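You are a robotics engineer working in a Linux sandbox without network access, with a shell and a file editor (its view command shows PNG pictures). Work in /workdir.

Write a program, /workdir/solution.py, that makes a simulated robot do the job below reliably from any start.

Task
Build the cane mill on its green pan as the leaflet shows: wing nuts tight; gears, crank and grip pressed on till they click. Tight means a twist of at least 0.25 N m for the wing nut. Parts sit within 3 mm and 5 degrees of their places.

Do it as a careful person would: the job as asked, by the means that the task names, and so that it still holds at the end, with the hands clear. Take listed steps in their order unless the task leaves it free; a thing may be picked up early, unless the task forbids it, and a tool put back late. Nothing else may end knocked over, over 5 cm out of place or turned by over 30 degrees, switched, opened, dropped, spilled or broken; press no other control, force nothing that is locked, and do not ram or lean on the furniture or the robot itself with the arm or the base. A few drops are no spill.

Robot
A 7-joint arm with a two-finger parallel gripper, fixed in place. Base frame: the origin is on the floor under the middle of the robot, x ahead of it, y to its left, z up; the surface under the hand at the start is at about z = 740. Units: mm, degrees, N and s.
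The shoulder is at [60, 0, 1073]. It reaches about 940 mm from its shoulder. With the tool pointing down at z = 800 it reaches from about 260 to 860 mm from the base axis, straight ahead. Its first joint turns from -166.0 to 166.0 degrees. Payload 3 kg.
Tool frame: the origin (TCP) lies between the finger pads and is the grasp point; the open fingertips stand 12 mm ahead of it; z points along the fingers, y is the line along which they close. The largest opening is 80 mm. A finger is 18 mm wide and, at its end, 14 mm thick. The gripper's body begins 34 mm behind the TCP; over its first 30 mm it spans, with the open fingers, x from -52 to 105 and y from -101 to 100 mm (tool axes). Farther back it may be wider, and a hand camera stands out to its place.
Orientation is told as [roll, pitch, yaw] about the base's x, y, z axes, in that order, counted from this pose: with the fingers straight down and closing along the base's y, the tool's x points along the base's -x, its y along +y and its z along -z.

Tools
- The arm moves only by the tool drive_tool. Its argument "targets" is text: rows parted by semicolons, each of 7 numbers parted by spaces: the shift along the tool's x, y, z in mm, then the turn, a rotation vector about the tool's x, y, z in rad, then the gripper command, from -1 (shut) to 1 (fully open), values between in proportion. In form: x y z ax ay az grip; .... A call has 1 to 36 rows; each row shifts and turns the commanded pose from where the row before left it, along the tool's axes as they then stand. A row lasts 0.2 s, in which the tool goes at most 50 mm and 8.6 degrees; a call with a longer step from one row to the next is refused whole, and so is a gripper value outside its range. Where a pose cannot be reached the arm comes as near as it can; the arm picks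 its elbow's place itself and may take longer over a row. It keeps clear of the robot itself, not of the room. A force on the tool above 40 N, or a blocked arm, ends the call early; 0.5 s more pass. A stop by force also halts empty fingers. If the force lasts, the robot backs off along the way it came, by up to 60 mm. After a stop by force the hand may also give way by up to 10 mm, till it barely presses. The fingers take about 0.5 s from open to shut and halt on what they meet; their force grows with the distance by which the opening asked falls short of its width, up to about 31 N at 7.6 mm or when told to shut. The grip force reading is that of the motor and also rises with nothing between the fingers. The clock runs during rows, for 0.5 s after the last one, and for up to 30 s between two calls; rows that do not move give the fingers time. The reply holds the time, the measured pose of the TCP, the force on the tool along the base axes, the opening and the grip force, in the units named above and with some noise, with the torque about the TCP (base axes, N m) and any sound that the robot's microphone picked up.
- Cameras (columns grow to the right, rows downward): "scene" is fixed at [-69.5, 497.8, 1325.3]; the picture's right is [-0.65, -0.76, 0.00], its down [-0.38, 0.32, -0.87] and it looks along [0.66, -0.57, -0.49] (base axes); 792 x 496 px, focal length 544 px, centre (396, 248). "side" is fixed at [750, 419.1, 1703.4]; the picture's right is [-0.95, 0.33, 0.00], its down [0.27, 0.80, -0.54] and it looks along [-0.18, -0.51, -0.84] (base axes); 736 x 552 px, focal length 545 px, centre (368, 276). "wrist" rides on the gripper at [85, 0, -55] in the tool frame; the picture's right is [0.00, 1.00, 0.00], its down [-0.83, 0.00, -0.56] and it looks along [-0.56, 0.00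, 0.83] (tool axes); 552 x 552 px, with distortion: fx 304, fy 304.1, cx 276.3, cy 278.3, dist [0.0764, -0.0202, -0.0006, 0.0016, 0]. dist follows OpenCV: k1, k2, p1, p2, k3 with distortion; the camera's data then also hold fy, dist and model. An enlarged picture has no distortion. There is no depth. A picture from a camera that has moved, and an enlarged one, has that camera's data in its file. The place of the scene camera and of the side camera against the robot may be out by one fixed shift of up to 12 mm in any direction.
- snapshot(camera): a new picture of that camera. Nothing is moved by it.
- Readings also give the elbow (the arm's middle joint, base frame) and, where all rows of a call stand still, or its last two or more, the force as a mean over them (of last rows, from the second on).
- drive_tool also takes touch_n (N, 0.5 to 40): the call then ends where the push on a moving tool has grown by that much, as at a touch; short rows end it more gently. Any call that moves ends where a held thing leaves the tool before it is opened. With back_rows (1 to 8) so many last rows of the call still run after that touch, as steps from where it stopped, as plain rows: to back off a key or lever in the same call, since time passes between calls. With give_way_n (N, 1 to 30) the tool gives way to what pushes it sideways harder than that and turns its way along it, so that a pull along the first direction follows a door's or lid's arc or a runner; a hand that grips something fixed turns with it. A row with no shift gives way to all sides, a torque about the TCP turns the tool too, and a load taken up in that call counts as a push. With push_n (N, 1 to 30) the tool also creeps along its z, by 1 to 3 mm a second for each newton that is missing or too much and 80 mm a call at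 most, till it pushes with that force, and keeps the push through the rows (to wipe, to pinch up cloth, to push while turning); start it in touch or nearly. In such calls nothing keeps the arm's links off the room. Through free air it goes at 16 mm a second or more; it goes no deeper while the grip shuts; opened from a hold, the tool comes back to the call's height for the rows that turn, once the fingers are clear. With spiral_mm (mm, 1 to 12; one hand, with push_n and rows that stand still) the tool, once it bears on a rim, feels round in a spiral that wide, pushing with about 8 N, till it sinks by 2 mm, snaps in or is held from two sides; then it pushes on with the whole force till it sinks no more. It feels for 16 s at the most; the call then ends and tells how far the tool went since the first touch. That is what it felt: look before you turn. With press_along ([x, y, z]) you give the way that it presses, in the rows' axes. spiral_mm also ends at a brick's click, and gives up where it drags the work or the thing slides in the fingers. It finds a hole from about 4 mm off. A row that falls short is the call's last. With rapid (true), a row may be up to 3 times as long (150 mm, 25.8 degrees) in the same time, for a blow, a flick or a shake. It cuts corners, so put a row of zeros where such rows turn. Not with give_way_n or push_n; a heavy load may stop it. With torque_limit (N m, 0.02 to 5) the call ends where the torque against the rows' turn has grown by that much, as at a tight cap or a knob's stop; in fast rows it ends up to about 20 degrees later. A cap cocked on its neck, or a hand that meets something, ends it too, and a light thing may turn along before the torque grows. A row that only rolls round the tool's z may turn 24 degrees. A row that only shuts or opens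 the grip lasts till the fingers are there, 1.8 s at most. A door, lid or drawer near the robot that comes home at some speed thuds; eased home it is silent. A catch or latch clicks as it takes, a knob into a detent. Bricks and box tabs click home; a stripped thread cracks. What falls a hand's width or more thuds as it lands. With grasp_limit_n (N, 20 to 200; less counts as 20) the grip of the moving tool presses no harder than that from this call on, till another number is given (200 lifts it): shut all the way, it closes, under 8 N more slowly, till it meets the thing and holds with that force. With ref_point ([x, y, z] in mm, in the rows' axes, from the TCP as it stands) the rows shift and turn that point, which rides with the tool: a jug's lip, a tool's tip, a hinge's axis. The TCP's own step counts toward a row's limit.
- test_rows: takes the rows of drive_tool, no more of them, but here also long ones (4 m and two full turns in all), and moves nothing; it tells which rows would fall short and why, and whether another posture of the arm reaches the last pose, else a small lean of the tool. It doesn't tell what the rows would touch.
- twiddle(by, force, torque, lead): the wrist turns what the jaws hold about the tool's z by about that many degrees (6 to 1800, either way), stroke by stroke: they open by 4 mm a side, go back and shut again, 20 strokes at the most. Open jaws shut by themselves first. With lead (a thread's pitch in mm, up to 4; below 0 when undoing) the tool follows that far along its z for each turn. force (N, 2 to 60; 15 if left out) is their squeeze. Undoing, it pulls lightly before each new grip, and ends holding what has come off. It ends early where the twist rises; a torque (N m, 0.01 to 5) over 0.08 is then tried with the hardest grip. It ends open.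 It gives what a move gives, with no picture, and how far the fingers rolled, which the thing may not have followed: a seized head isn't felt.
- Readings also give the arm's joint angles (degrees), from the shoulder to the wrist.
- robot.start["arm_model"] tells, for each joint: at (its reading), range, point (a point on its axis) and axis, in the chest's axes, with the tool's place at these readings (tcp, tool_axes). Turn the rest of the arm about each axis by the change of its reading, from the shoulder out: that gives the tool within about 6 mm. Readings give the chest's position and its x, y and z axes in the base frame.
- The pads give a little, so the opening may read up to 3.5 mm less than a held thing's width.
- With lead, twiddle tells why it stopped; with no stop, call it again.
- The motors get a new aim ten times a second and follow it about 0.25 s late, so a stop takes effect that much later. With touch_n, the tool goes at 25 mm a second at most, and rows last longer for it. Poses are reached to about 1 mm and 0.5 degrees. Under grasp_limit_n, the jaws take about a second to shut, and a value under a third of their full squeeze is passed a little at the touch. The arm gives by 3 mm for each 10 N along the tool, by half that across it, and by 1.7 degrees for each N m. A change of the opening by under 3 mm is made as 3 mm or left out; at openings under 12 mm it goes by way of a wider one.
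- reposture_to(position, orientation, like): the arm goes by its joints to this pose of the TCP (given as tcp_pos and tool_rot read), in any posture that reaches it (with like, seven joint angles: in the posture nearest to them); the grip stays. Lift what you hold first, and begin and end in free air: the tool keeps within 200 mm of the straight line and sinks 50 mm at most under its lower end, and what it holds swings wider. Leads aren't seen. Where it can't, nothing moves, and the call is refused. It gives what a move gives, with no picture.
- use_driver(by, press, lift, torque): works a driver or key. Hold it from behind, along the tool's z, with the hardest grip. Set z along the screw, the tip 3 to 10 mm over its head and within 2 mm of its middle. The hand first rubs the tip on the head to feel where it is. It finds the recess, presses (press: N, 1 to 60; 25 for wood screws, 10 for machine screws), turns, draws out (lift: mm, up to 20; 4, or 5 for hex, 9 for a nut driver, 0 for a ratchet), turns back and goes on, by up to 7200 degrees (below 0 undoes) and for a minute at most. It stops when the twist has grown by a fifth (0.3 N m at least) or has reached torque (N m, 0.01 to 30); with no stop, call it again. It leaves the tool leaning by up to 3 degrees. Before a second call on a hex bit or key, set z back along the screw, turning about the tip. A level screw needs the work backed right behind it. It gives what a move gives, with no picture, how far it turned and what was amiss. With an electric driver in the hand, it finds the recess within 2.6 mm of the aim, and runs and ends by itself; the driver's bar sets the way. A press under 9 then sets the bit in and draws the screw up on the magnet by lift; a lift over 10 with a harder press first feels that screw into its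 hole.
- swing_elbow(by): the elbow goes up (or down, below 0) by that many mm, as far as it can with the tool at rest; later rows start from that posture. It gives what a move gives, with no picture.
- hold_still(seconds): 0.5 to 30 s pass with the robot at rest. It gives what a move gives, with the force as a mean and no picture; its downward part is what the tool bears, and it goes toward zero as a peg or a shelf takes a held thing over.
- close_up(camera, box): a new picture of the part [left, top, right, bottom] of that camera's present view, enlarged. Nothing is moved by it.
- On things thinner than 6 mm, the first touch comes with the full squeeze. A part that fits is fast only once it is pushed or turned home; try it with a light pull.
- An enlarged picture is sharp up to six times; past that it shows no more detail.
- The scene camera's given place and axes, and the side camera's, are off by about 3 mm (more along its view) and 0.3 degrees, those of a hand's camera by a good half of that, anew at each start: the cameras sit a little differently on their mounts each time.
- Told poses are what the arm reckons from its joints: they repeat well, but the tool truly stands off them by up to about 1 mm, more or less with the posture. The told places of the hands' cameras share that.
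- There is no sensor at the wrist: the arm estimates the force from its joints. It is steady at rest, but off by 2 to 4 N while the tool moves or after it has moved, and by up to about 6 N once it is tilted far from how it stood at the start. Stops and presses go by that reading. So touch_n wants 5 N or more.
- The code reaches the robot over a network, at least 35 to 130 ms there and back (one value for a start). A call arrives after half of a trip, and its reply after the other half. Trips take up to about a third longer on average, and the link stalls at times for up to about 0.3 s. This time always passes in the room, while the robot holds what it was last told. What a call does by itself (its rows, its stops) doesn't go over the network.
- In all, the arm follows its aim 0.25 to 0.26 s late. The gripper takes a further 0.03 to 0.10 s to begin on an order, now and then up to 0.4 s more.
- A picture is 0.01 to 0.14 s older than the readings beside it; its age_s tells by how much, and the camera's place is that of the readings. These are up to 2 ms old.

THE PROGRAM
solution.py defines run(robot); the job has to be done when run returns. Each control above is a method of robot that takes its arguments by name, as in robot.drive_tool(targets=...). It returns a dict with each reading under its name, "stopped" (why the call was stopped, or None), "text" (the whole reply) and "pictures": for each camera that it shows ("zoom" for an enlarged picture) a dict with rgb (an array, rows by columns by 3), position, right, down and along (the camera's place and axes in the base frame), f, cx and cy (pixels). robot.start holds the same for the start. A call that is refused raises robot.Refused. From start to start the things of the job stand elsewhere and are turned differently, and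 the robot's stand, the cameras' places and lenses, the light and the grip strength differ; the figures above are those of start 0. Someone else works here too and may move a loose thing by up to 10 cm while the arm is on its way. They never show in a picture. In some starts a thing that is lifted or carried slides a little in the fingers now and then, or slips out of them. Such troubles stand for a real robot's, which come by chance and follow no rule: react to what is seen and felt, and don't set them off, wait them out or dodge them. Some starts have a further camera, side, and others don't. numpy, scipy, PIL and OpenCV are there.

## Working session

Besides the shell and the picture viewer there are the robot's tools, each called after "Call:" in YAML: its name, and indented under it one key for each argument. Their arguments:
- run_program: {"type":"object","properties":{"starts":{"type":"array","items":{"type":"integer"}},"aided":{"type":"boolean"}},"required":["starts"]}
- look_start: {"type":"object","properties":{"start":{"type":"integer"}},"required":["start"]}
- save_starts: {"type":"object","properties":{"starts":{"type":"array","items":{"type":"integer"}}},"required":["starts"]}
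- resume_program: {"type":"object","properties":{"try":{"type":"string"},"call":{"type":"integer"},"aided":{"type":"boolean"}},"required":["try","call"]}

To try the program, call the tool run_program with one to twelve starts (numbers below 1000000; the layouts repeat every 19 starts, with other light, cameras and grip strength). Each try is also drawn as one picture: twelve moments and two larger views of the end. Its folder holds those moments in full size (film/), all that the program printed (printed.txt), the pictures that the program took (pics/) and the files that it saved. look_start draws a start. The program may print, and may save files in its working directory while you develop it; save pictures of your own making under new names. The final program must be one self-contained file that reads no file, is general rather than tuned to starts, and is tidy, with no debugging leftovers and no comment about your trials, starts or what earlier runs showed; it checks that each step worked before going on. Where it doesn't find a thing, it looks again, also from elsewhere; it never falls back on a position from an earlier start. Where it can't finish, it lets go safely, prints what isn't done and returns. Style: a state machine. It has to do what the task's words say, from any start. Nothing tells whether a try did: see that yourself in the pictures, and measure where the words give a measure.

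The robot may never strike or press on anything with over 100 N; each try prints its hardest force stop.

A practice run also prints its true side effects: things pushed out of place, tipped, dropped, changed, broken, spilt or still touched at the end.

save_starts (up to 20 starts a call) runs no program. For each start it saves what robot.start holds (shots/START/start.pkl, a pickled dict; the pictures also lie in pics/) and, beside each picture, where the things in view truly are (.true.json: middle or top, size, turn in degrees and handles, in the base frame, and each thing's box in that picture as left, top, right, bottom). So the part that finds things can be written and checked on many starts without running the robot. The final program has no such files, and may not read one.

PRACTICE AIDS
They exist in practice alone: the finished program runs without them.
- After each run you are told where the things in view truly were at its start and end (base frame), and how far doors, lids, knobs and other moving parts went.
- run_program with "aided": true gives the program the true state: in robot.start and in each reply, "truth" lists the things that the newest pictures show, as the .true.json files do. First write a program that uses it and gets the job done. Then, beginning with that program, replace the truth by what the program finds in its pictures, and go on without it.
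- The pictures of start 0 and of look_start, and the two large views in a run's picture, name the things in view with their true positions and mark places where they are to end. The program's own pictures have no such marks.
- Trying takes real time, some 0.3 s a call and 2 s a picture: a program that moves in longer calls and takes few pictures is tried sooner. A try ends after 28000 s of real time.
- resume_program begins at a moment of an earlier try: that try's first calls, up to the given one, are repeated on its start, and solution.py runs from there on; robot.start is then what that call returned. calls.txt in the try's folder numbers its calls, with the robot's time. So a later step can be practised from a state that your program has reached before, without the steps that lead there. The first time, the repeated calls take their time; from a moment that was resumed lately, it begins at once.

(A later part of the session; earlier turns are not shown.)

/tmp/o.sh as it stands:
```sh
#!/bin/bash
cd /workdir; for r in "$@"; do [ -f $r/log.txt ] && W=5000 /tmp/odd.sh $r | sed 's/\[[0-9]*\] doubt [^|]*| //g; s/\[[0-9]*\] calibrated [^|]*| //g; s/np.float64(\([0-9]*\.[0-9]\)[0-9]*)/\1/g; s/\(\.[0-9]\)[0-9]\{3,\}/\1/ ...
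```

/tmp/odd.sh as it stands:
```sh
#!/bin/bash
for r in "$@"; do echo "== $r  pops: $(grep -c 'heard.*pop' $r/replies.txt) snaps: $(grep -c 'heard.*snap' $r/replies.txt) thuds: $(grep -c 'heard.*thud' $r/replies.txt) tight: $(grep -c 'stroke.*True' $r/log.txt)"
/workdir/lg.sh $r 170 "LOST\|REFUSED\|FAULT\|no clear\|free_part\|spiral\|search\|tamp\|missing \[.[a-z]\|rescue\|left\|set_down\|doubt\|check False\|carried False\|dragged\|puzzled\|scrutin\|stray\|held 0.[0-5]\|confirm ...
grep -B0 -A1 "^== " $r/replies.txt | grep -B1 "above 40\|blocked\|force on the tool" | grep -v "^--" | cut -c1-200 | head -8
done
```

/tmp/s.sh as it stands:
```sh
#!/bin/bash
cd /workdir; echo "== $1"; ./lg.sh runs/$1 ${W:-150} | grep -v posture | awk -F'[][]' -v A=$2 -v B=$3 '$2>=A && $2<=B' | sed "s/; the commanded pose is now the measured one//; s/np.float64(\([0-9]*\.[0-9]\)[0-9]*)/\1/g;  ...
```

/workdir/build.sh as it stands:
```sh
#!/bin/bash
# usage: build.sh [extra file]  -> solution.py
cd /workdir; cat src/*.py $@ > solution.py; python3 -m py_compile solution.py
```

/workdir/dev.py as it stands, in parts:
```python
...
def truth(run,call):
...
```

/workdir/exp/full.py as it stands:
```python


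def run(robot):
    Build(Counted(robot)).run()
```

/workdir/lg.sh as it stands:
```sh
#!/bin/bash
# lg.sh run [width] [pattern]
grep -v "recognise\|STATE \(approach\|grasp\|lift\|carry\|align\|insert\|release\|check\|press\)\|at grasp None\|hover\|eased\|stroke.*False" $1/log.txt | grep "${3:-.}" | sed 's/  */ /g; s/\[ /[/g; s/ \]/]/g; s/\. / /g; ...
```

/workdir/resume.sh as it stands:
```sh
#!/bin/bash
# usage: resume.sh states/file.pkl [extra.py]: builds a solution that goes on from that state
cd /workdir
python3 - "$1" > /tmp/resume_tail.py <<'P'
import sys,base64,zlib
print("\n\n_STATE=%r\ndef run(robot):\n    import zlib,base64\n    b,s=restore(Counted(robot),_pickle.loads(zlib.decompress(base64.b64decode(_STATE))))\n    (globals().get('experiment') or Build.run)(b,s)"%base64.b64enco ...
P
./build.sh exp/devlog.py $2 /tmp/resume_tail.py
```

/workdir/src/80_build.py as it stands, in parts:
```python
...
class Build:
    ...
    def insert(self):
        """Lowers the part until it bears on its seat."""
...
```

```bash
cd /workdir && cat src/60_planning.py
```

```text
# ---------------------------------------------------------------- planning

STAND_OFF = 70.0
BACK_OFF = 45.0
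LIFT = 35.0
HOVER = 22.0
TRAVEL_ROOM = 22.0
REGRASP = 3.0
FAR = 880.0

SKEWS = sorted(itertools.product((0, 15, -15, 30, -30, 42, -42), (0, 7, -7, 14, -14)),
               key=lambda skew: np.abs(skew) @ (1, 1.5))

# grasp is the tool's pose and slew the turn that the closing fingers give the thing, both in the thing's frame;
# span is the gap that the fingers need, width what is left of it, and drag a shift over the table instead of a lift.
Move = collections.namedtuple("Move", "cost grasp posture span width slew drag", defaults=[np.eye(4), None])
Sweep = collections.namedtuple("Sweep", "index tools posture outcome")
TAKING = [lambda tools: raised(tools, LIFT), lambda tools: tools @ shift(0, 0, -STAND_OFF)]


def tilts(tools):
    return np.degrees(np.arccos(np.clip(-tools[:, 2, 2], -1, 1)))


class Planner:
    """Chooses grasps, places and ways that the arm can reach and that keep the hand off everything."""

    def __init__(self, arm, scene):
        self.arm, self.scene, self.kinematics = arm, scene, arm.kinematics

    def room(self, tools, postures, widths, play, skip):
        """Clearance of the arm and the hand's body, and of the fingers, at each tool pose."""
        low, high = tools[:, :3, 3].min(0), tools[:, :3, 3].max(0)
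        points = self.scene.cloud(skip)
        points = points[np.all((points > low - 210) & (points < high + 210), 1)]
        body, fingers = hand_clearance(tools, widths, play, points)
        body_height, finger_height = hand_height(tools, widths + play)
        joints, axes, _ = self.kinematics.forward(postures)
        balls = np.stack([joints[:, 5] - back * axes[:, 4] + aside * axes[:, 5] for back, aside, _ in FOREARM]
                         + [tools[:, :3, 3] - back * tools[:, :3, 2] for back in (170, 235)], 1)
        links = balls[..., 2] - self.scene.floor
        coarse = self.scene.cloud(skip, False)
        if len(coarse):
            links = np.minimum(links, cKDTree(coarse).query(balls, distance_upper_bound=100)[0])
        links -= np.r_[FOREARM[:, 2], 60, 60]
        body = np.minimum.reduce([body, body_height - self.scene.floor, links.min(1)])
        return body, np.minimum(fingers, finger_height - self.scene.floor)

    def opening(self, tool, posture, width, skip):
        """How wide the fingers may open around a thing of this width."""
        fingers = self.room(tool[None], posture[None], np.array([width + 8]), 16, skip)[1][0]
        return min(OPEN, width + (20 if fingers > 1 else 9))

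    def rate(self, tools, widths, skip, ways):
        """Cost and posture of gripping at each tool pose; ways are the straight moves made from there."""
        cost, postures = np.full(len(tools), np.inf), np.zeros((len(tools), 7))
        body, fingers = hand_height(tools, widths + 8)
        i = np.flatnonzero((body > self.scene.floor + 3) & (fingers > self.scene.floor + 0.7))
        if len(i):
            postures[i], cost[i] = self.kinematics.solve(tools[i])
        for way in ways:
            i = np.flatnonzero(np.isfinite(cost))
            if len(i):
                cost[i] = np.maximum(cost[i], self.kinematics.follow(way(tools[i]), postures[i])[1])
        i = np.flatnonzero(np.isfinite(cost))
        if len(i):
            body, fingers = self.room(tools[i], postures[i], widths[i], 8, skip)
            cost[i] = np.where((body > 3) & (fingers > 0.7), 0.5 * cost[i] + np.maximum(0, 15 - body) / 8
                               + np.maximum(0, 6 - fingers) / 10, np.inf)
        return cost, postures

    def rate_places(self, thing, tools, widths, lift, memory):
        """Cost and posture of letting go at each tool pose; the rows go with the widths."""
        shape = tools.shape[:2]
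        tools, widths = tools.reshape(-1, 4, 4), np.repeat(widths, shape[1])
        keys = [(np.round(t[:3] * (20, 20, 20, 1)).astype(int).tobytes(), w) for t, w in zip(tools, widths)]
        new = list({key: i for i, key in enumerate(keys) if key not in memory}.values())
        if new:
            ways = [lambda t: shift(0, 0, lift) @ t, lambda t: t @ shift(0, 0, -BACK_OFF)]
            memory.update(zip((keys[i] for i in new), zip(*self.rate(tools[new], widths[new], thing, ways))))
        cost, postures = zip(*(memory[key] for key in keys))
        return np.reshape(cost, shape), np.reshape(postures, (*shape, 7))

    @staticmethod
    def twist(kind, T, tools):
        """The torque (N mm) of the thing's weight that would turn it between the pads; infinite if it would roll."""
        torque = kind.weight * np.cross(carry(T, kind.centre) - tools[:, :3, 3] - PAD_MIDDLE * tools[:, :3, 2], Z)
        return np.where(np.abs(torque @ T[:3, 2]) < 78, np.abs(np.sum(torque * tools[:, :3, 1], 1)), np.inf)

    def effort(self, kind, T, grasps, fussiness):
        """Reluctance to hold the thing at T with each grasp: for the hand's lean and the weight's leverage."""
        tools = T @ grasps
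        cost = fussiness * (tilts(tools) / 45) ** 2 + self.twist(kind, T, tools) / 80 + 3 * np.abs(tools[:, 2, 1])
        return np.where(tilts(tools) < 100, cost, np.inf)

    @staticmethod
    def shunned(grasps, avoid):
        """Reluctance to use grasps that resemble those which have failed."""
        return sum(3 * np.exp(-np.linalg.norm((grasps - failed)[:, :3] * (2, 2, 2, 0.1), axis=(1, 2)))
                   for failed in avoid)

    def best_move(self, thing, extra, settle, avoid, limit=np.inf):
        """The cheapest grasp by which the thing can be taken and put somewhere.

        extra is the least further cost of each of its grasps; settle(grasps, widths) gives the cost of reach and room.
        """
        grasps, widths, reluctance = thing.kind.grasps
        least = reluctance + self.effort(thing.kind, thing.pose, grasps, 0.8) + extra + self.shunned(grasps, avoid)
        body, fingers = hand_height(thing.pose @ grasps, widths + 8)
        least[(body < self.scene.floor + 3) | (fingers < self.scene.floor + 0.7)] = np.inf
        order, best = np.argsort(least), None
        for first in range(0, len(order), 130):
            batch = order[first:first + 130]
            batch = batch[least[batch] + 0.3 < limit]
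            if not len(batch):
                break
            take, postures = self.rate(thing.pose @ grasps[batch], widths[batch], thing, TAKING)
            for some in np.array_split(np.argsort(least[batch] + take), 6):
                some = some[least[batch[some]] + take[some] + 0.3 < limit]
                if len(some):
                    i = batch[some]
                    total = least[i] - extra[i] + take[some] + settle(grasps[i], widths[i])
                    k = total.argmin()
                    if total[k] < limit:
                        limit = total[k]
                        best = Move(limit, grasps[i[k]], postures[some[k]], widths[i[k]], widths[i[k]])
        return best

    def fitting_effort(self, step, grasps):
        """Cost of fitting the step's part with each grasp, for each way up, before reach and room are counted."""
        off_axis = np.linalg.norm(grasps[:, :2, 3] + PAD_MIDDLE * grasps[:, :2, 2], axis=1) / 25 if step.shoulder else 0
        efforts = [self.effort(step.kind, self.scene.mill @ step.seat @ flip, grasps, step.fussiness)
                   for flip in step.kind.flips]
        return np.where(np.abs(grasps[:, 2, 1]) < 0.3, np.array(efforts) + off_axis, np.inf)

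    def settle_in_mill(self, thing, step, grasps, widths, memory):
        """For each grasp the cost, the place and the posture of the best way to fit the thing."""
        kind, rows = step.kind, np.arange(len(grasps))
        efforts = self.fitting_effort(step, grasps)
        places = self.scene.mill @ step.seat @ step.spins @ np.array(kind.flips)[efforts.argmin(0), None]
        cost, postures = self.rate_places(thing, raised(places, step.drop) @ grasps[:, None], widths,
                                          step.entry - step.drop + HOVER, memory)
        best = cost.argmin(1)
        return cost[rows, best] + efforts.min(0), places[rows, best], postures[rows, best]

    def table_effort(self, kind, T, grasps, widths):
        """Cost of holding the thing at T, just over a bare table, with each grasp."""
        body, fingers = hand_height(T @ grasps, widths + 8)
        return np.where((body > 1) & (fingers > 0.7), self.effort(kind, T, grasps, 0.8), np.inf)

    def stages(self, thing, step):
        """The poses in which the step's part can be let go on the table, each with the cost still to come
        and the tool pose of the next take."""
        kind = step.kind
        grasps, widths, reluctance = kind.grasps
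        ways = [(i, raised(T, drop), lean / 40 + drop / 8) for i, rest in enumerate(step.rests)
                for outcome, T, lean in kind.landings if outcome is rest
                for drop in ((0, 15, 30) if i == 0 and lean >= 45 and kind.shape.radius < 40 else (0,))]
        rests, landings, risks = (np.array(column) for column in zip(*ways))
        for failed in step.letdowns:
            risks += 2 * (rests == rests[failed]) + 2 * (np.arange(len(ways)) == failed)
        take = np.array([self.table_effort(kind, rest, grasps, widths) for rest in step.rests]) + reluctance
        put = np.array([self.table_effort(kind, raised(T, 2), grasps, widths) for T in landings])
        easy = self.fitting_effort(step, grasps).min(0) + reluctance < 8
        onward = np.full(len(grasps), np.inf)
        onward[easy] = self.settle_in_mill(thing, step, grasps[easy], widths[easy], {})[0]
        for _ in range(4):
            to_come = (take + onward).min(1)[rests] + REGRASP + risks
            onward = np.minimum(onward, (put + to_come[:, None]).min(0))
        takes = np.array(step.rests) @ grasps[(take + onward).argmin(1)]
        return landings, np.minimum(to_come, 50), takes[rests]

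    def spot_cost(self, thing, spots):
        """How cramped, hard to reach or close to the table's edge each spot would be for the thing."""
        size = min(thing.shape.radius, 85)
        edge = np.array([self.scene.on_table(p) for p in spots])
        room = cKDTree(self.scene.cloud(thing, False)[:, :2]).query(spots[:, :2])[0] - size
        way = sum(np.linalg.norm((spots - end)[:, :2], axis=1) for end in (thing.middle, self.scene.mill[:3, 3]))
        return (np.maximum(0, 110 - room) / 20 + np.abs(np.linalg.norm(spots[:, :2], axis=1) - 520) / 100 + way / 350
                + np.maximum(0, 160 - edge) / 50 + 100 * (edge < 40 + size)), room

    def free_spots(self, thing, count=4):
        """Easily reached spots on the table with room around them."""
        spots = np.array([(r * math.cos(a), r * math.sin(a), self.scene.floor) for r in range(400, 760, 30)
                          for a in np.radians(np.arange(-110, 111, 4))])
        cost, room = self.spot_cost(thing, spots)
        cost[room < 10] += 60
        chosen = []
        for _ in range(count):
            chosen.append(spots[cost.argmin()])
            cost[np.linalg.norm(spots - chosen[-1], axis=1) < 110] += 200
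        return chosen

    def lies_free(self, thing, places):
        """Whether the thing would lie well inside the table's edge and clear of all else, at each place."""
        edge = np.array([min(map(self.scene.on_table, carry(T, thing.shape.box))) for T in places])
        return (edge > 25) & (self.thing_room(thing, places) > 8)

    def staging_effort(self, thing, step, grasps, widths):
        """Cost of going by each of the step's stages with each grasp, before reach and room are counted."""
        step.stages = step.stages or self.stages(thing, step)
        return np.array([self.table_effort(thing.kind, raised(T, 2), grasps, widths) + to_come + step.detours
                         for T, to_come, _ in zip(*step.stages)])

    def settle_on_table(self, thing, step, spots, grasps, widths, memory):
        """For each grasp the cost, the place and the posture of the best way to lay the thing down."""
        efforts, rows = self.staging_effort(thing, step, grasps, widths), np.arange(len(grasps))
        landings, _, takes = (column[efforts.argmin(0), None] for column in step.stages)
        turns = np.array([pose(at=spot) @ turn(Z, yaw) for spot in spots for yaw in range(0, 360, 45)])
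        places = turns @ landings
        cost, postures = self.rate_places(thing, raised(places, 3) @ grasps[:, None], widths, LIFT, memory)
        cost += np.minimum(self.rate_places(thing, raised(turns @ takes, 3), 0 * widths + 30, LIFT, memory)[0], 3)
        cost += np.repeat(np.arange(len(spots)), 8) * 0.3
        for row, stage in enumerate(efforts.argmin(0)):
            if stage not in memory:
                memory[stage] = self.lies_free(thing, places[row])
            cost[row, ~memory[stage]] = np.inf
        best = cost.argmin(1)
        return cost[rows, best] + efforts.min(0), places[rows, best], postures[rows, best]

    def detour(self, thing, step, avoid, limit=np.inf):
        """The best move that lays the thing on a free spot, on its way into the mill."""
        grasps, widths, _ = thing.kind.grasps
        spots, memory = self.free_spots(thing), {}
        return self.best_move(thing, self.staging_effort(thing, step, grasps, widths).min(0),
                              lambda *holds: self.settle_on_table(thing, step, spots, *holds, memory)[0], avoid, limit)

    def transfer(self, thing, step, avoid):
        """The best next move for the thing, and whether it ends in the mill rather than on the table."""
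        memory = {}
        move = self.best_move(thing, self.fitting_effort(step, thing.kind.grasps[0]).min(0),
                              lambda *holds: self.settle_in_mill(thing, step, *holds, memory)[0], avoid)
        if move and move.cost < REGRASP + 2:
            return move, True
        detour = self.detour(thing, step, avoid, move.cost if move else np.inf)
        return (detour, False) if detour else (move, True)

    def destination(self, step, in_mill):
        """The place and posture for the thing as it sits in the hand: in the mill, or else on the table."""
        thing = self.scene.held
        holds = inverse(self.scene.in_hand)[None], np.array([self.arm.opening])
        if in_mill:
            cost, places, postures = self.settle_in_mill(thing, step, *holds, {})
        else:
            cost, places, postures = self.settle_on_table(thing, step, self.free_spots(thing), *holds, {})
            step.stage = self.staging_effort(thing, step, *holds).argmin() if np.isfinite(cost[0]) else None
        return (places[0], postures[0]) if np.isfinite(cost[0]) else None

    # ---- getting a thing out of a tight or distant spot

    def within_reach(self, thing, T):
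        """Whether the thing could be taken squarely if it lay at T."""
        kept, thing.pose = thing.pose, T
        move = self.best_move(thing, np.zeros(len(thing.kind.grasps[0])), lambda *holds: 0, ())
< truncated lines 257-269 >
...kind, scene.mill @ step.seat))
            scene.things[-1].fitted = True
        scene.things = kept
        return found

    def rough_takes(self, thing, avoid):
        """Moves whose fingers straddle the thing, ever more askew."""
        grasps, widths, reluctance = thing.kind.rough_grasps
        pads = thing.pose @ grasps @ shift(0, 0, PAD_MIDDLE)
        level = (np.abs(pads[:, 2, 1]) < 0.2) & (tilts(pads) < 70)
        pads, widths, own = pads[level], widths[level], carry(thing.pose, thing.shape.skin(2.5))

        def seen_from(tools):
            return (own @ tools[:, :3, :3] - tools[:, None, :3, 3] @ tools[:, :3, :3]).transpose(2, 0, 1)

        for yaw, roll in SKEWS:
            askew = pads @ turn(X, roll)
            askew[:, :3, :3] = turn(Z, yaw)[:3, :3] @ askew[:, :3, :3]
            tools = askew @ shift(0, 0, -PAD_MIDDLE)
            x, y, z = seen_from(tools)
            spans = 2 * np.where((np.abs(x) < 10) & (z < 12), np.abs(y), 0).max(1)
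            tools[:, 2, 3] += np.maximum(0, self.scene.floor + 1.5 - hand_height(tools, spans + 8)[1])
            x, y, z = seen_from(tools)
            caught = np.where((np.abs(x) < 8) & (z < 7.5), y, 0)
            i = np.flatnonzero((spans < OPEN - 7) & (np.minimum(caught.max(1), -caught.min(1)) > 0.4 * widths)
                               & (hand_clearance(tools, spans + 8, 0, own, 4)[0] > 2))
            cost, postures = self.rate(tools[i], spans[i], thing, TAKING)
            takes = inverse(thing.pose) @ tools[i]
            cost += reluctance[level][i] / TUG + tilts(tools[i]) / 45
            cost += np.where(self.shunned(takes, avoid) > 1, np.inf, 0)
            for k in np.argsort(cost)[:min(3, np.isfinite(cost).sum())]:
                slew = inverse(thing.pose) @ askew[i[k]] @ inverse(pads[i[k]]) @ thing.pose
                yield Move(cost[k], takes[k], postures[k], spans[i[k]], widths[i[k]], slew)

    def rescue(self, thing, avoid):
        """A rough move that drags the thing to where it can be taken squarely, or else lifts it."""
        rays = np.array([[pose(at=carry(turn(Z, a), r * X)) for r in range(0, 140, 15)] for a in range(0, 360, 20)])
        shifts = rays.reshape(-1, 4, 4)
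        wanted = min(4, self.thing_room(thing, thing.pose[None])[0] - 1)
        for move in self.rough_takes(thing, avoid):
            tool, slewed = thing.pose @ move.grasp, thing.pose @ move.slew
            postures, strain = self.kinematics.follow(shifts @ tool, np.tile(move.posture, (len(shifts), 1)))
            body, fingers = self.room(shifts @ tool, postures, np.full(len(shifts), move.span), 8, thing)
            free = np.isfinite(strain) & (body > 3) & (fingers > 0.7)
            free &= self.thing_room(thing, shifts @ slewed) > wanted
            ends = rays[:, 4::4][np.minimum.accumulate(free.reshape(rays.shape[:2]), 1)[:, 5::4]]
            if len(ends):
                lying = raised(thing.kind.settled(slewed), self.scene.floor)
                cost = self.spot_cost(thing, thing.middle + ends[:, :3, 3])[0]
                for end in ends[np.argsort(cost)[:min(5, np.sum(cost < 100))]]:
                    if self.within_reach(thing, end @ lying):
                        return move._replace(drag=end)
            if free[0] and self.twist(thing.kind, slewed, tool[None])[0] < 70:
                return move
        return None

    def strokes(self, thing, rake, flat):
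        """Ways of pushing the thing toward the robot over bare table with the rake's side, the best first.

        Each has the frames that the rake passes, in which it lies along x at flat, and the thing's pose after it.
        """
        scene, kept, found = self.scene, self.scene.things, []
        scene.things = [other for other in kept if other not in (thing, rake)]
        tip, flank, _ = carry(flat, rake.shape.corners).max(0)
        for side, slant, curl in itertools.product((1, -1), range(20, 81, 10), (0, 4, 8)):
            start = shift(*thing.middle[:2], scene.floor + 3) @ turn(Z, heading(thing.middle) + side * slant)
            way = np.array([start @ np.linalg.matrix_power(shift(0, 20 * side, 0) @ turn(Z, curl * side), k)
                            for k in range(11)])
            depths = side * carry(inverse(start), thing.corners)[:, 1]
            frames = way @ shift(40 - tip, side * (depths.min() - flank - 10), 0)
            pushed, far = way @ inverse(start) @ thing.pose, np.linalg.norm(way[:, :2, 3], axis=1)
            free = (self.thing_room(rake, frames @ flat) > 8) & self.lies_free(thing, pushed) & (far > FAR - 100)
            count = np.minimum.accumulate(free).sum()
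            if count and far[count - 1] < far[0] - 20:
                found.append((far[count - 1] + np.ptp(depths) / 2 - slant / 4, frames[:count], pushed[count - 1]))
        scene.things = kept
        return [stroke[1:] for stroke in sorted(found, key=lambda stroke: stroke[0])]

    def sweep(self, thing, rake, lying, grasps, widths):
        """The best stroke that the arm can make with one of the grasps on the rake, which lay at lying."""
        frame = shift(*carry(lying, rake.shape.middle)[:2], self.scene.floor) @ turn(Z, heading(lying[:, 0]))
        holds = inverse(frame) @ lying @ grasps
        holds = np.where(holds[:, :1, 2:3] > 0, holds, turn(Z, 180) @ holds)
        for frames, outcome in self.strokes(thing, rake, inverse(frame) @ lying):
            cost, postures = self.rate(frames[0] @ holds, widths, rake, [lambda tools: raised(tools, STAND_OFF)])
            for i in np.argsort(cost)[:min(4, np.isfinite(cost).sum())]:
                tools = frames @ holds[i]
                passed, strain = self.kinematics.follow(tools, np.tile(postures[i], (len(tools), 1)), 2.4)
                body, fingers = self.room(tools, passed, np.full(len(tools), widths[i]), 0, rake)
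                if np.all(np.isfinite(strain) & (body > 3) & (fingers > 0.7)):
                    return Sweep(i, list(tools), postures[i], outcome)
        return None

    def raking_move(self, thing, rake, avoid):
        """A move that takes the rake with a leaning hand, so that it can be swept behind the distant thing."""
        grasps, widths, _ = rake.kind.grasps
        tools = rake.pose @ grasps
        apt = ((np.abs(tilts(tools) - 40) < 20) & (np.abs(tools[:, 2, 1]) < 0.1) & (self.shunned(grasps, avoid) < 1)
               & (grasps[:, 0, 2] * grasps[:, 0, 3] < -10))
        grasps, widths = grasps[apt], widths[apt]
        cost, postures = self.rate(tools[apt], widths, rake, TAKING)
        i = np.flatnonzero(np.isfinite(cost))
        sweep = len(i) and self.sweep(thing, rake, rake.pose, grasps[i], widths[i])
        if not sweep:
            return None
        k = i[sweep.index]
        return Move(cost[k], grasps[k], postures[k], widths[k], widths[k])

    # ---- ways through free air

    def thing_room(self, thing, poses):
        """Clearance of the thing from the others, at each pose."""
        shape, points, room = thing.shape, self.scene.cloud(thing), []
        for T in poses:
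            near = points[np.linalg.norm(points - carry(T, shape.middle), axis=1) < shape.radius + 30]
            room.append(shape.distance(carry(inverse(T), near)).min(initial=30))
        return np.array(room)

    def passing_room(self, tools, postures):
        """Clearance of the arm, the hand and what it holds, at each tool pose."""
        scene = self.scene
        rooms = list(self.room(tools, postures, np.full(len(tools), self.arm.opening), 0, None))
        if scene.held:
            poses = tools @ scene.in_hand
            heights = (poses[:, 2, :3] @ scene.held.shape.corners.T).min(1) + poses[:, 2, 3] - scene.floor
            rooms += [self.thing_room(scene.held, poses), heights]
        return np.min(rooms, 0)

    def tightest(self, stops):
        """By how much a way keeps the wanted room (less near its ends), and the leg and posture where it is least."""
        postures = [self.arm.posture] + [posture for _, posture in stops]
        legs = [self.kinematics.track(leg, 1.6) for leg in zip(postures, postures[1:])]
        track = np.vstack(legs)
        tools = self.kinematics.forward(track)[2]
        room, wanted = self.passing_room(tools, track), np.full(len(tools), TRAVEL_ROOM)
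        for end in (0, -1):
            away = np.linalg.norm(tools[:, :3, 3] - tools[end, :3, 3], axis=1)
            wanted = np.minimum(wanted, room[end] - 0.25 * abs(room[end]) - 1 + 0.12 * away)
        worst = (room - wanted).argmin()
        leg = np.searchsorted(np.cumsum([len(leg) for leg in legs]), worst, "right")
        return (room - wanted)[worst], leg, (tools[worst], track[worst])

    def bent(self, stops, bends):
        """The way with its tightest passage moved up and toward the robot, by the best of the bends."""
        _, leg, (tool, posture) = self.tightest(stops)
        ways = [stops[:leg] + self.lifted(tool, posture, tool[2, 3] + up, inward) + stops[leg:] for up, inward in bends]
        return max(ways, key=lambda way: self.tightest(way)[0])

    def lifted(self, tool, posture, level, inward):
        """The pose raised to the level and drawn toward the robot, farther if it is out of reach."""
        toward = unit(tool[:3, 3] * (-1, -1, 0))
        poses = np.array([pose(at=toward * (inward + more) + Z * max(0, level - tool[2, 3])) @ tool
                          for more in (0, 30, 60, 120, 200)])
        postures, strain = self.kinematics.follow(poses, np.tile(posture, (len(poses), 1)), 2.4)
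        usable = np.flatnonzero(np.isfinite(strain))
        return [(poses[usable[0]], postures[usable[0]])] if len(usable) else []

    def low_ways(self, goal, posture):
        """Ways that keep a carried thing close over the table, and raise it only beside the goal."""
        here = self.arm.tool, self.arm.posture
        offsets = np.array([carry(turn(Z, a), (r, 0, 0)) for r in (110, 160, 210, 270) for a in range(0, 360, 20)])
        feet = goal[:3, 3] + offsets
        cost = (np.linalg.norm((feet - here[0][:3, 3])[:, :2], axis=1) + 2.5 * np.linalg.norm(offsets, axis=1)
                + 3 * np.maximum(0, np.abs(np.linalg.norm(feet[:, :2], axis=1) - 480) - 90))
        tops = np.array([pose(at=offset) @ goal for offset in offsets[np.argsort(cost)[:36]]])
        top_postures, strain = self.kinematics.follow(tops, np.tile(posture, (len(tops), 1)))
        for level in here[0][2, 3] + np.array([0, 30, 70]):
            start = self.lifted(*here, level, 0) if level > here[0][2, 3] else []
            if level > goal[2, 3] - 60:
                over = self.lifted(goal, posture, level, 0) if level > goal[2, 3] + 10 else []
                yield start + over + [(goal, posture)]
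            else:
                lows = raised(tops, level - goal[2, 3])
                low_postures, low_strain = self.kinematics.follow(lows, top_postures)
                clear = np.isfinite(strain + low_strain) & (self.passing_room(lows, low_postures) > TRAVEL_ROOM)
                for i in np.flatnonzero(clear)[:8:3]:
                    yield start + [(lows[i], low_postures[i]), (tops[i], top_postures[i]), (goal, posture)]

    def high_ways(self, goal, posture):
        """Ways that rise, cross over and come down, the lowest first."""
        here = self.arm.tool, self.arm.posture
        low, high = sorted((here[0][2, 3], goal[2, 3]))
        top = max(high, self.scene.floor + 200)
        for level, inward in [(low, 0), (low + 50, 0), (high, 0), (high + 50, 0), (top + 50, 0), (top + 110, 0),
                              (top + 110, 120), (top + 190, 0), (top + 260, 120)]:
            yield [stop for end in (here, (goal, posture)) if level > end[0][2, 3] + 10 or inward
                   for stop in self.lifted(*end, level, inward)] + [(goal, posture)]

    def route(self, goal, posture):
        """The stops of the lowest way to the goal that keeps clear, or of the clearest one."""
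        choices = [(self.low_ways, ((0, 70), (0, 140), (40, 0), (30, 210)))] * bool(self.scene.held)
        for ways, bends in choices + [(self.high_ways, ((60, 0), (130, 0), (60, 120), (0, -80)))]:
            tried = []
            for stops in ways(goal, posture):
                tried.append((self.tightest(stops)[0], stops))
                if tried[-1][0] >= 0:
                    return stops
            for _, stops in sorted(tried, key=lambda way: -way[0])[:3]:
                for _ in range(3):
                    stops = self.bent(stops, bends)
                    tried.append((self.tightest(stops)[0], stops))
                    if tried[-1][0] >= 0:
                        return stops
        log("  no clear route", max(t[0] for t in tried))
        return max(tried, key=lambda way: way[0])[1]

    def travel(self, goal, near):
        """Moves through free air to the goal, in a posture near the given one; tells whether it got there."""
        postures, strain = self.kinematics.follow(goal, near[None])
        if np.isinf(strain[0]):
            postures, strain = self.kinematics.solve(goal)
        return np.isfinite(strain[0]) and all(self.arm.repose(*stop) for stop in self.route(goal, postures[0]))

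    def viewpoint(self, targets, distance, toward=-Z, unlike=(), skip=None):
        """A tool pose and posture from which the camera sees the targets, looking nearly toward a direction."""
        turns = np.array([tool_pose((0, 0, 0), yaw, pitch, roll) for yaw in range(0, 360, 30)
                          for pitch in (-20, -5, 10, 22, 34) for roll in (-22, 0, 22)])
        looks = (turns @ self.arm.mount)[:, :3, 2]
        tools = np.tile(turns, (3, 1, 1))
        further = np.repeat([0, 70, 150], len(turns))
        looks = np.tile(looks, (3, 1))
        eyes = targets.mean(0) - looks * (distance + further)[:, None]
        tools[:, :3, 3] = eyes - (tools @ self.arm.mount)[:, :3, 3]
        cost = np.degrees(np.arccos(np.clip(looks @ unit(toward), -1, 1))) / 20 + further / 70
        for look in unlike:
            cost += 4 * np.maximum(0, 1 - np.degrees(np.arccos(np.clip(looks @ look, -1, 1))) / 40)
        postures, strain = self.kinematics.solve(tools)
        cost += strain + np.abs(postures - self.arm.posture).max(1) / 2
        order = [i for i in np.argsort(cost)[:60] if np.isfinite(cost[i])]
        if not order:
            return None
        room = np.minimum(*self.room(tools[order], postures[order], np.full(len(order), OPEN), 0, None))
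        order = np.array(order)[room > TRAVEL_ROOM][:20]
        for i in order:
            hidden = np.zeros(len(targets), bool)
            for thing in self.scene.things:
                if thing is not skip:
                    back = inverse(thing.pose)
                    hidden |= thing.shape.hides(carry(back, targets), carry(back, eyes[i]))
            cost[i] += 6 * hidden.mean()
        best = min(order, key=lambda i: cost[i], default=None)
        return None if best is None else (tools[best], postures[best])
```

```bash
cd /workdir && ls runs/039_start82/states | sed -n '/067/p;/068/p'; ls runs/039_start78/states | sed -n '/05[5-8]/p'; ls runs/039_start86/states | sed -n '/07[0-3]/p'; ./resume.sh runs/039_start82/states/0674_search.pkl
```

```text
0670_carry.pkl
0672_recover.pkl
0674_search.pkl
0680_begin_step.pkl
0680_review.pkl
0682_begin_step.pkl
0682_locate_seat.pkl
0684_choose.pkl
0689_search.pkl
0554_align.pkl
0558_insert.pkl
0560_press.pkl
0563_release.pkl
0565_check.pkl
0566_begin_step.pkl
0566_locate_seat.pkl
0570_choose.pkl
0576_search.pkl
0579_choose.pkl
0583_search.pkl
0586_choose.pkl
0071_begin_step.pkl
0071_choose.pkl
0071_locate_seat.pkl
0071_search.pkl
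0700_check.pkl
0701_begin_step.pkl
0701_locate_seat.pkl
0705_choose.pkl
0709_approach.pkl
0712_grasp.pkl
0716_lift.pkl
0718_carry.pkl
0723_recover.pkl
0725_search.pkl
0728_choose.pkl
0732_search.pkl
0736_choose.pkl
```

Call:
resume_program:
  try: "039_start82"
  call: 674
  aided: true

```text
start 82: the program ran to its end; ended at 1126 s after 79 calls; force stops 0; side effects: none; picture: runs/040_start82/film.png
truly, at the start (base frame, mm): side roller middle [429.0, 312.0, 810.0], turned 85.0 degrees; side roller middle [757.0, 131.0, 810.0], turned -13.0 degrees; drive roller middle [756.0, 215.0, 822.0], turned 103.0 degrees; spacer sleeve middle [558.0, 394.0, 796.0], turned -107.0 degrees; spacer sleeve middle [534.0, 318.0, 796.0], turned -107.0 degrees; mill bridge middle [827.0, -321.0, 750.0], turned -74.0 degrees; juice strainer middle [698.0, 562.0, 756.0], turned -126.0 degrees; wing nut middle [436.0, 383.0, 751.0], turned -45.0 degrees; wing nut middle [599.0, 575.0, 751.0], turned 130.0 degrees; brass gear middle [622.0, -439.0, 754.0], turned 59.0 degrees; steel gear middle [380.0, -283.0, 752.0], turned 142.0 degrees; steel gear middle [539.0, -259.0, 752.0], turned -148.0 degrees; mill crank middle [519.0, -128.0, 752.0], turned 116.0 degrees; crank grip middle [440.0, -180.0, 754.0], turned 13.0 degrees; peg board middle [546.0, 356.0, 754.0], turned -107.0 degrees
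truly, at the end (base frame, mm): side roller middle [632.0, 106.0, 852.0], turned 99.0 degrees; side roller middle [632.0, -6.0, 852.0], turned 159.0 degrees; drive roller middle [632.0, 50.0, 865.0], turned -142.0 degrees; spacer sleeve middle [632.0, -75.0, 828.0], turned 101.0 degrees; spacer sleeve middle [632.0, 175.0, 828.0], turned 84.0 degrees; mill bridge middle [632.0, 51.0, 886.0], turned -90.0 degrees; juice strainer middle [562.0, 50.0, 786.0], turned 50.0 degrees; wing nut middle [632.0, 175.0, 907.0], turned 4.0 degrees; wing nut middle [632.0, -75.0, 907.0], turned 125.0 degrees; brass gear middle [632.0, 50.0, 911.0], turned 77.0 degrees; steel gear middle [632.0, 106.0, 910.0], turned 106.0 degrees; steel gear middle [633.0, -6.0, 910.0], turned 42.0 degrees; mill crank middle [633.0, -4.0, 947.0], turned -89.0 degrees; crank grip middle [633.0, -61.0, 967.0], turned -14.0 degrees
Done.
```

```bash
cd /workdir && /tmp/s.sh 040_start82 674 730 | cut -c1-150 | head -40; ./resume.sh runs/039_start78/states/0570_choose.pkl
```

```text
== 040_start82
[674] search crank
[677] missing []
[677] begin_step crank
[677] review crank
[679] confirm strainer 0.93 0 [0.1 0.3 0.5] 0.03
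[679] holes 0.42 1.0
[679] begin_step crank
[679] locate_seat crank
[681] confirm drive roller 0.85 0 [0.5 0.1 -0.2] 0.08
[681] shaft [-0.1 0.4]
[681] choose crank
[684] confirm crank 0.53 0 [7.8 11.9 0] 2.04
[691] scrutinising crank 0.19
[691] leaning 0.19 (1.8, 0.76)
[691] scrutinised crank 0.78 (128.9, 179.30)
[691] move 2.86 True grasp at [0 0.8 27.9] w 30 tilt [14.2] at [479.7 33.4 776.7]
[694] confirm crank 0.92 0 [0.7 0.1 -0.2] 0.54
[698] width 29.4 30 37.8 [2.2 1.4 0]
[700] held 0.92 [-0.7 0 0.1] [0.2 0 0]
[704] carried True True tilt [15.2] 29.4 None
[705] held 0.89 [0.2 0 -0.3] [-0.2 0.2 0]
[710] held 0.9 [-0.2 0.1 0] [-0.1 0.1 0]
[710] inserted stopped in row 8: 0.86 1.34 0.31 [0.1 1.7 -1.8] [0.1 -0.1 0.4] []
[711] pressed 18 None False [-3.7 1.9 17.1] 0.94
[712] pressed 23 None False [-5 1.8 20.7] 0.63
[713] pressed 27 None True [-6.5 2.1 23.3] -0.27
[717] confirm crank 0.92 0 [-0.1 -0.8 -0.8] 0.79
[717] check True 0.54 -0.08 0.79 True
[717] begin_step crank
[717] locate_seat grip
[719] confirm crank 0.88 0 [-0.1 0.3 0.2] 0.21
[719] shaft [0.7 -0.3]
[719] choose grip
[723] confirm grip 0.91 0 [-0.2 -0.3 -0.2] 0.08
[724] move 5.1 True grasp at [-2.1 0 51.1] w 29.5 tilt [42.9] at [439.9 -180.2 754.6]
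[727] confirm grip 0.93 0 [-0.1 -0.2 -0.1] 0.07
```

Call:
resume_program:
  try: "039_start78"
  call: 570
  aided: true

```text
start 78: the program ran to its end; ended at 1094 s after 150 calls; force stops 1, the hardest at 40 N; side effects: none; picture: runs/041_start78/film.png
truly, at the start (base frame, mm): side roller middle [575.0, 561.0, 810.0], turned -66.0 degrees; side roller middle [757.0, 240.0, 767.0], turned -93.0 degrees; drive roller middle [796.0, 302.0, 822.0], turned 164.0 degrees; spacer sleeve middle [562.0, 425.0, 796.0], turned -90.0 degrees; spacer sleeve middle [562.0, 345.0, 796.0], turned -90.0 degrees; mill bridge middle [651.0, -479.0, 750.0], turned 62.0 degrees; juice strainer middle [448.0, 428.0, 756.0], turned 46.0 degrees; wing nut middle [691.0, 129.0, 751.0], turned 3.0 degrees; wing nut middle [730.0, 78.0, 751.0], turned -133.0 degrees; brass gear middle [447.0, -222.0, 754.0], turned 90.0 degrees; steel gear middle [356.0, -414.0, 752.0], turned 147.0 degrees; steel gear middle [386.0, -35.0, 752.0], turned -129.0 degrees; mill crank middle [707.0, -61.0, 752.0], turned 68.0 degrees; crank grip middle [636.0, -192.0, 754.0], turned -106.0 degrees
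truly, at the end (base frame, mm): side roller middle [582.0, -56.0, 852.0], turned 22.0 degrees; side roller middle [582.0, 56.0, 852.0], turned 126.0 degrees; drive roller middle [582.0, -1.0, 865.0], turned -31.0 degrees; spacer sleeve middle [582.0, -125.0, 828.0], turned 154.0 degrees; spacer sleeve middle [582.0, 125.0, 828.0], turned 143.0 degrees; mill bridge middle [582.0, 0.0, 886.0], turned -90.0 degrees; juice strainer middle [512.0, 0.0, 786.0], turned 23.0 degrees; wing nut middle [582.0, 125.0, 907.0], turned 148.0 degrees; wing nut middle [582.0, -125.0, 907.0], turned 49.0 degrees; brass gear middle [582.0, -1.0, 911.0], turned 173.0 degrees; steel gear middle [582.0, 55.0, 910.0], turned -90.0 degrees; steel gear middle [581.0, -56.0, 910.0], turned 172.0 degrees; mill crank middle [583.0, -55.0, 947.0], turned -89.0 degrees; crank grip middle [584.0, -112.0, 966.0], turned -132.0 degrees
Done.
```

```bash
cd /workdir && /tmp/s.sh 041_start78 570 610 | cut -c1-150 | head -24; ./resume.sh runs/039_start86/states/0725_search.pkl
```

```text
== 041_start78
[570] choose steel gear
[573] confirm steel gear 0.45 0 [0.1 0.3 0] 1.69
[576] confirm steel gear 0.34 0 [-1.8 -8.5 -0.1] 0.19
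[584] scrutinising steel gear 0.26
[584] leaning 0.26 (0.4, 0.23)
[584] scrutinised steel gear 0.79 (25.6, 179.89)
[584] move 1.04 True grasp at [0.4 0 25.5] w 26 tilt [7.8] at [386.7 -34.7 752.2]
[587] confirm steel gear 0.77 0 [-0.3 0.2 0.5] 0.24
[591] width 25.6 26 38.1 [-1.1 -0.9 0.2]
[593] held 0.88 [0.4 -0.8 0.3] [0 -0.2 0.3]
[596] carried True True tilt [7.4] 25.6 None
[597] held 0.9 [0.1 -0.1 0.1] [0 0 0]
[602] held 0.89 [0 0 0] [0 0 -0.1]
[602] inserted stopped in row 9: 0.11 1.36 0.41 [-2.8 -1.5 3.3] [-0.3 0.3 0.2] []
[603] pressed 18 None False [-7.2 -1.6 17.7] 0.96
[604] pressed 23 None False [-8.3 -1.4 19.8] 0.86
[605] pressed 27 None True [-12.5 -1.7 23.6] -0.24
[609] confirm steel gear 0.82 0 [-1.4 -0.6 0] 0.23
[609] check True 1.49 0.01 0.07 True
[609] begin_step steel gear
[609] locate_seat crank
```

Call:
resume_program:
  try: "039_start86"
  call: 725
  aided: true

```text
start 86: the program ran to its end; ended at 1371 s after 151 calls; force stops 15, the hardest at 80 N; side effects: trapiche left on the floor; picture: runs/042_start86/film.png
truly, at the start (base frame, mm): side roller middle [817.0, 267.0, 810.0], turned 162.0 degrees; side roller middle [847.0, 404.0, 767.0], turned 92.0 degrees; drive roller middle [800.0, 13.0, 822.0], turned -107.0 degrees; spacer sleeve middle [541.0, 414.0, 796.0], turned -67.0 degrees; spacer sleeve middle [572.0, 340.0, 796.0], turned -67.0 degrees; mill bridge middle [754.0, -339.0, 750.0], turned -87.0 degrees; juice strainer middle [780.0, 181.0, 756.0], turned -86.0 degrees; wing nut middle [656.0, 264.0, 751.0], turned 4.0 degrees; wing nut middle [805.0, 103.0, 751.0], turned 52.0 degrees; brass gear middle [483.0, -288.0, 754.0], turned -105.0 degrees; steel gear middle [596.0, -412.0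, 752.0], turned -94.0 degrees; steel gear middle [872.0, -339.0, 752.0], turned 77.0 degrees; mill crank middle [464.0, 10.0, 752.0], turned -165.0 degrees; crank grip middle [833.0, -122.0, 754.0], turned -43.0 degrees
truly, at the end (base frame, mm): side roller middle [464.0, 5.0, 27.0], turned 149.0 degrees; side roller middle [682.0, -56.0, 852.0], turned 146.0 degrees; drive roller middle [682.0, 0.0, 865.0], turned -5.0 degrees; spacer sleeve middle [682.0, -125.0, 828.0], turned 86.0 degrees; spacer sleeve middle [683.0, 125.0, 828.0], turned -80.0 degrees; mill bridge middle [683.0, 0.0, 886.0], turned 90.0 degrees; juice strainer middle [611.0, 0.0, 786.0], turned 140.0 degrees; wing nut middle [518.0, 272.0, 751.0], turned 128.0 degrees; wing nut middle [682.0, -125.0, 907.0], turned 53.0 degrees; brass gear middle [657.0, -401.0, 754.0], turned 4.0 degrees; steel gear middle [682.0, 56.0, 908.0], turned -145.0 degrees; steel gear middle [683.0, -56.0, 910.0], turned -56.0 degrees; mill crank middle [682.0, -55.0, 947.0], turned -90.0 degrees; crank grip middle [682.0, -111.0, 967.0], turned -64.0 degrees
Done.
```

```bash
cd /workdir && ls runs/039_start86 runs/042_start86; W=3000 /tmp/o.sh runs/039_start86; python3 - <<'EOF'
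import sys; sys.path.insert(0,'/tmp')
from c import *
for run,calls in (('runs/039_start86',(720,726,730)),('runs/042_start86',(727,730))):
  for c in calls:
    try:
        t=truth(run,c); print(run,c,[(x['name'],np.round(x['centre']).tolist()) for x in t])
    except Exception as e: print(e)
EOF
```

```text
runs/039_start86:
calls.txt
film
film.png
log.txt
pics
printed.txt
replies.txt
solution.py
states
truth.pkl

runs/042_start86:
calls.txt
film
film.png
log.txt
pics
printed.txt
replies.txt
solution.py
states
truth.pkl
== runs/039_start86  pops: 0 snaps: 2 thuds: 1 tight: 2
[28] left wing nut [656.2 266.3 751.2] | [71] search strainer | [145] LOST slip 0.0 [633.1 175.7 906.6] | [147] search side roller | [170] REFUSED reposture_to it found no way there; nothing moved [680 65 1135] [38 10 -22 104 134 -24 -118] | [173] REFUSED reposture_to it found no way there; nothing moved [546 48 996] [112 39 -92 145 128 9 -80] | [174] REFUSED reposture_to it found no way there; nothing moved [680 65 945] [77 47 -66 119 139 11 -90] | [187] no clear route -2.05 | [192] REFUSED reposture_to it found no way there; nothing moved [693 61 1130] [24 12 -8 101 134 -25 -126] | [233] set_down side roller | [271] left wing nut [655.6 265.4 751.7] | [272] search sleeve | [337] at grasp stopped in row 5 | [342] c bridge 0.18 | [344] c bridge 0.08 | [344] search bridge | [356] scrutinised bridge 0.71 0.71 (0.1, 0.4) | [408] free_part wing nut | [415] free_part wing nut | [416] spiral | [629] LOST slip 0.0 [496 -252.8 790.7] | [631] search brass gear | [723] LOST slip 0.0 [579.3 -234.6 957.5] | [725] search steel gear | [730] c steel gear 0.38 | [732] c steel gear 0.22 | [732] search steel gear | [738] c steel gear 0.37 | [740] c steel gear 0.22 | [740] search steel gear | [745] c steel gear 0.38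 | [747] c steel gear 0.23 | [747] search steel gear | [752] c steel gear 0.37 | [754] c steel gear 0.22 | [754] search steel gear | [760] c steel gear 0.38 | [762] c steel gear 0.22 | [762] search steel gear | [768] c steel gear 0.35 | [770] c steel gear 0.23 | [770] search steel gear | [775] c steel gear 0.4 | [777] c steel gear 0.23 | [777] search steel gear | [782] c steel gear 0.38 | [784] c steel gear 0.23 | [784] search steel gear | [790] c steel gear 0.37 | [792] c steel gear 0.24 | [792] search steel gear | [797] c steel gear 0.37 | [799] c steel gear 0.24 | [799] search steel gear | [804] c steel gear 0.38 | [806] c steel gear 0.22 | [806] search steel gear | [812] c steel gear 0.38 | [814] c steel gear 0.22 | [814] search steel gear | [819] c steel gear 0.38 | [822] c steel gear 0.3 | [822] search steel gear | [827] c steel gear 0.38 | [829] c steel gear 0.21 | [829] search steel gear | [834] c steel gear 0.38 | [836] c steel gear 0.23 | [836] search steel gear | [842] c steel gear 0.38 | [844] c steel gear 0.22 | [844] search steel gear | [849] c steel gear 0.37 | [851] c steel gear 0.23 | [851] search steel gear | [854] give_up steel gear | 
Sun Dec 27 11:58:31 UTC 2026
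runs/039_start86 720 [('side roller', [682.0, 56.0, 852.0]), ('side roller', [682.0, -56.0, 852.0]), ('drive roller', [682.0, 0.0, 865.0]), ('spacer sleeve', [682.0, -125.0, 828.0]), ('spacer sleeve', [682.0, 126.0, 828.0]), ('mill bridge', [683.0, 0.0, 886.0]), ('juice strainer', [611.0, 0.0, 786.0]), ('wing nut', [682.0, 125.0, 907.0]), ('wing nut', [682.0, -125.0, 907.0]), ('brass gear', [682.0, 0.0, 911.0]), ('steel gear', [682.0, 56.0, 910.0]), ('steel gear', [873.0, -339.0, 787.0]), ('mill crank', [464.0, 10.0, 752.0]), ('crank grip', [833.0, -122.0, 754.0]), ('cane mill leaflet', [999.0, -35.0, 873.0])]
runs/039_start86 726 [('side roller', [682.0, 56.0, 852.0]), ('side roller', [682.0, -56.0, 852.0]), ('drive roller', [682.0, 0.0, 865.0]), ('spacer sleeve', [682.0, -125.0, 828.0]), ('spacer sleeve', [682.0, 126.0, 828.0]), ('mill bridge', [683.0, 0.0, 886.0]), ('juice strainer', [611.0, 0.0, 786.0]), ('wing nut', [682.0, 125.0, 907.0]), ('wing nut', [682.0, -125.0, 907.0]), ('brass gear', [682.0, 0.0, 911.0]), ('steel gear', [682.0, 56.0, 910.0]), ('steel gear', [873.0, -339.0, 787.0]), ('mill crank', [464.0, 10.0, 752.0]), ('crank grip', [833.0, -122.0, 754.0]), ('cane mill leaflet', [999.0, -35.0, 873.0])]
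runs/039_start86 730 [('side roller', [682.0, 56.0, 852.0]), ('side roller', [682.0, -56.0, 852.0]), ('drive roller', [682.0, 0.0, 865.0]), ('spacer sleeve', [682.0, -125.0, 828.0]), ('spacer sleeve', [682.0, 126.0, 828.0]), ('mill bridge', [683.0, 0.0, 886.0]), ('juice strainer', [611.0, 0.0, 786.0]), ('wing nut', [682.0, 125.0, 907.0]), ('wing nut', [682.0, -125.0, 907.0]), ('brass gear', [682.0, 0.0, 911.0]), ('steel gear', [682.0, 56.0, 910.0]), ('steel gear', [572.0, -240.0, 752.0]), ('mill crank', [464.0, 10.0, 752.0]), ('crank grip', [833.0, -122.0, 754.0])]
'NoneType' object has no attribute 'get'
runs/042_start86 730 [('side roller', [464.0, 5.0, 27.0]), ('side roller', [682.0, -56.0, 852.0]), ('drive roller', [682.0, 0.0, 865.0]), ('spacer sleeve', [682.0, -125.0, 828.0]), ('spacer sleeve', [683.0, 125.0, 828.0]), ('mill bridge', [683.0, 0.0, 886.0]), ('juice strainer', [611.0, 0.0, 786.0]), ('wing nut', [518.0, 272.0, 751.0]), ('wing nut', [682.0, -125.0, 907.0]), ('brass gear', [657.0, -401.0, 754.0]), ('steel gear', [682.0, 56.0, 908.0]), ('steel gear', [572.0, -236.0, 752.0]), ('mill crank', [463.0, 9.0, 752.0]), ('crank grip', [833.0, -122.0, 754.0])]
```

View /workdir/runs/039_start86/film.png

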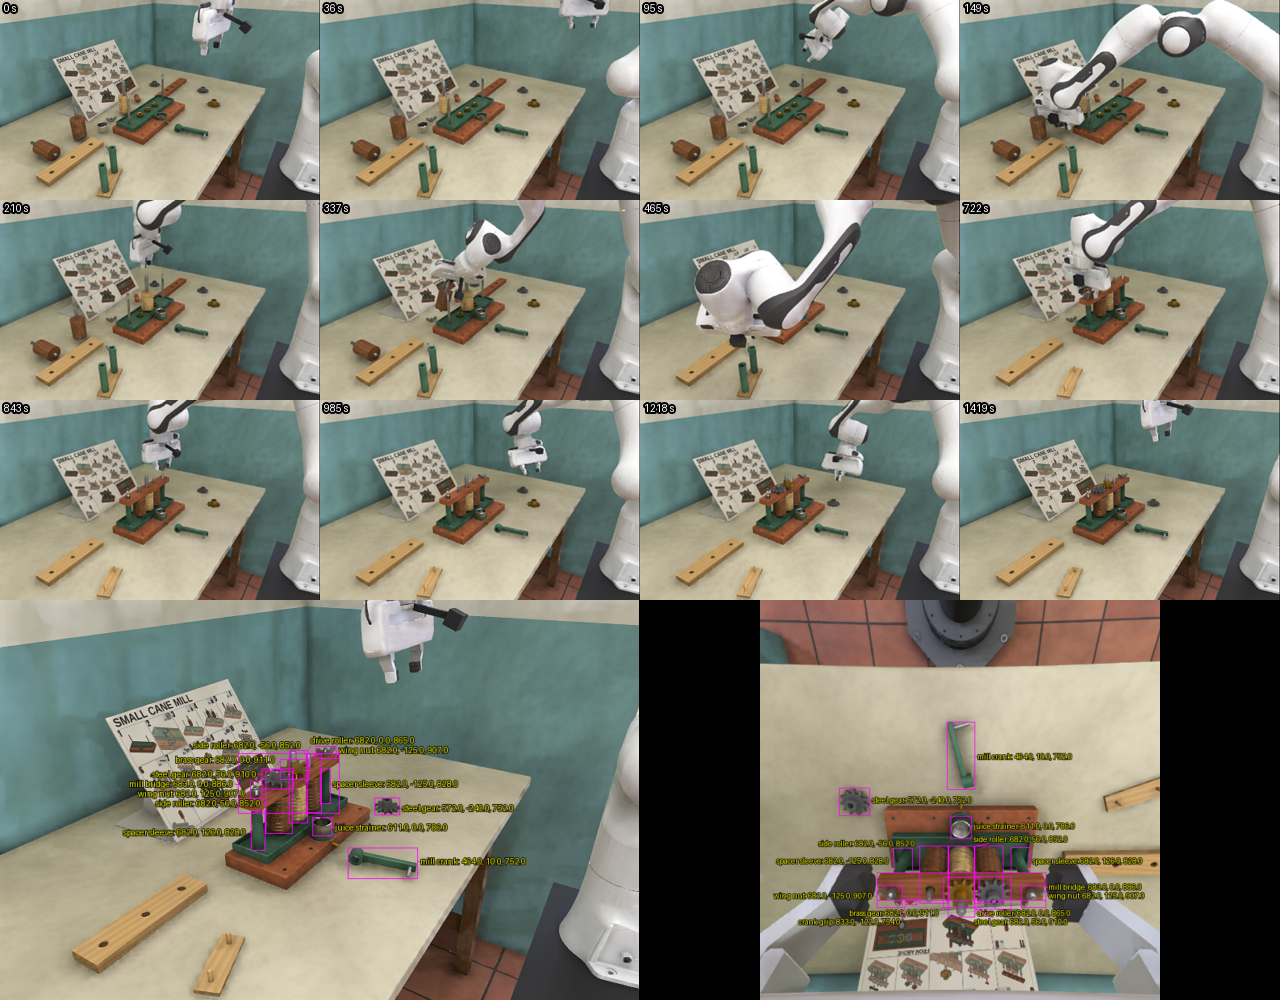

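```bash
cd /workdir && python3 final.py; ./build.sh exp/devlog.py exp/full.py; du -sh runs; df -h /workdir | tail -1
```

```text
2607 lines
11G	runs
/dev/vda        252G   12G   70G  15% /
```

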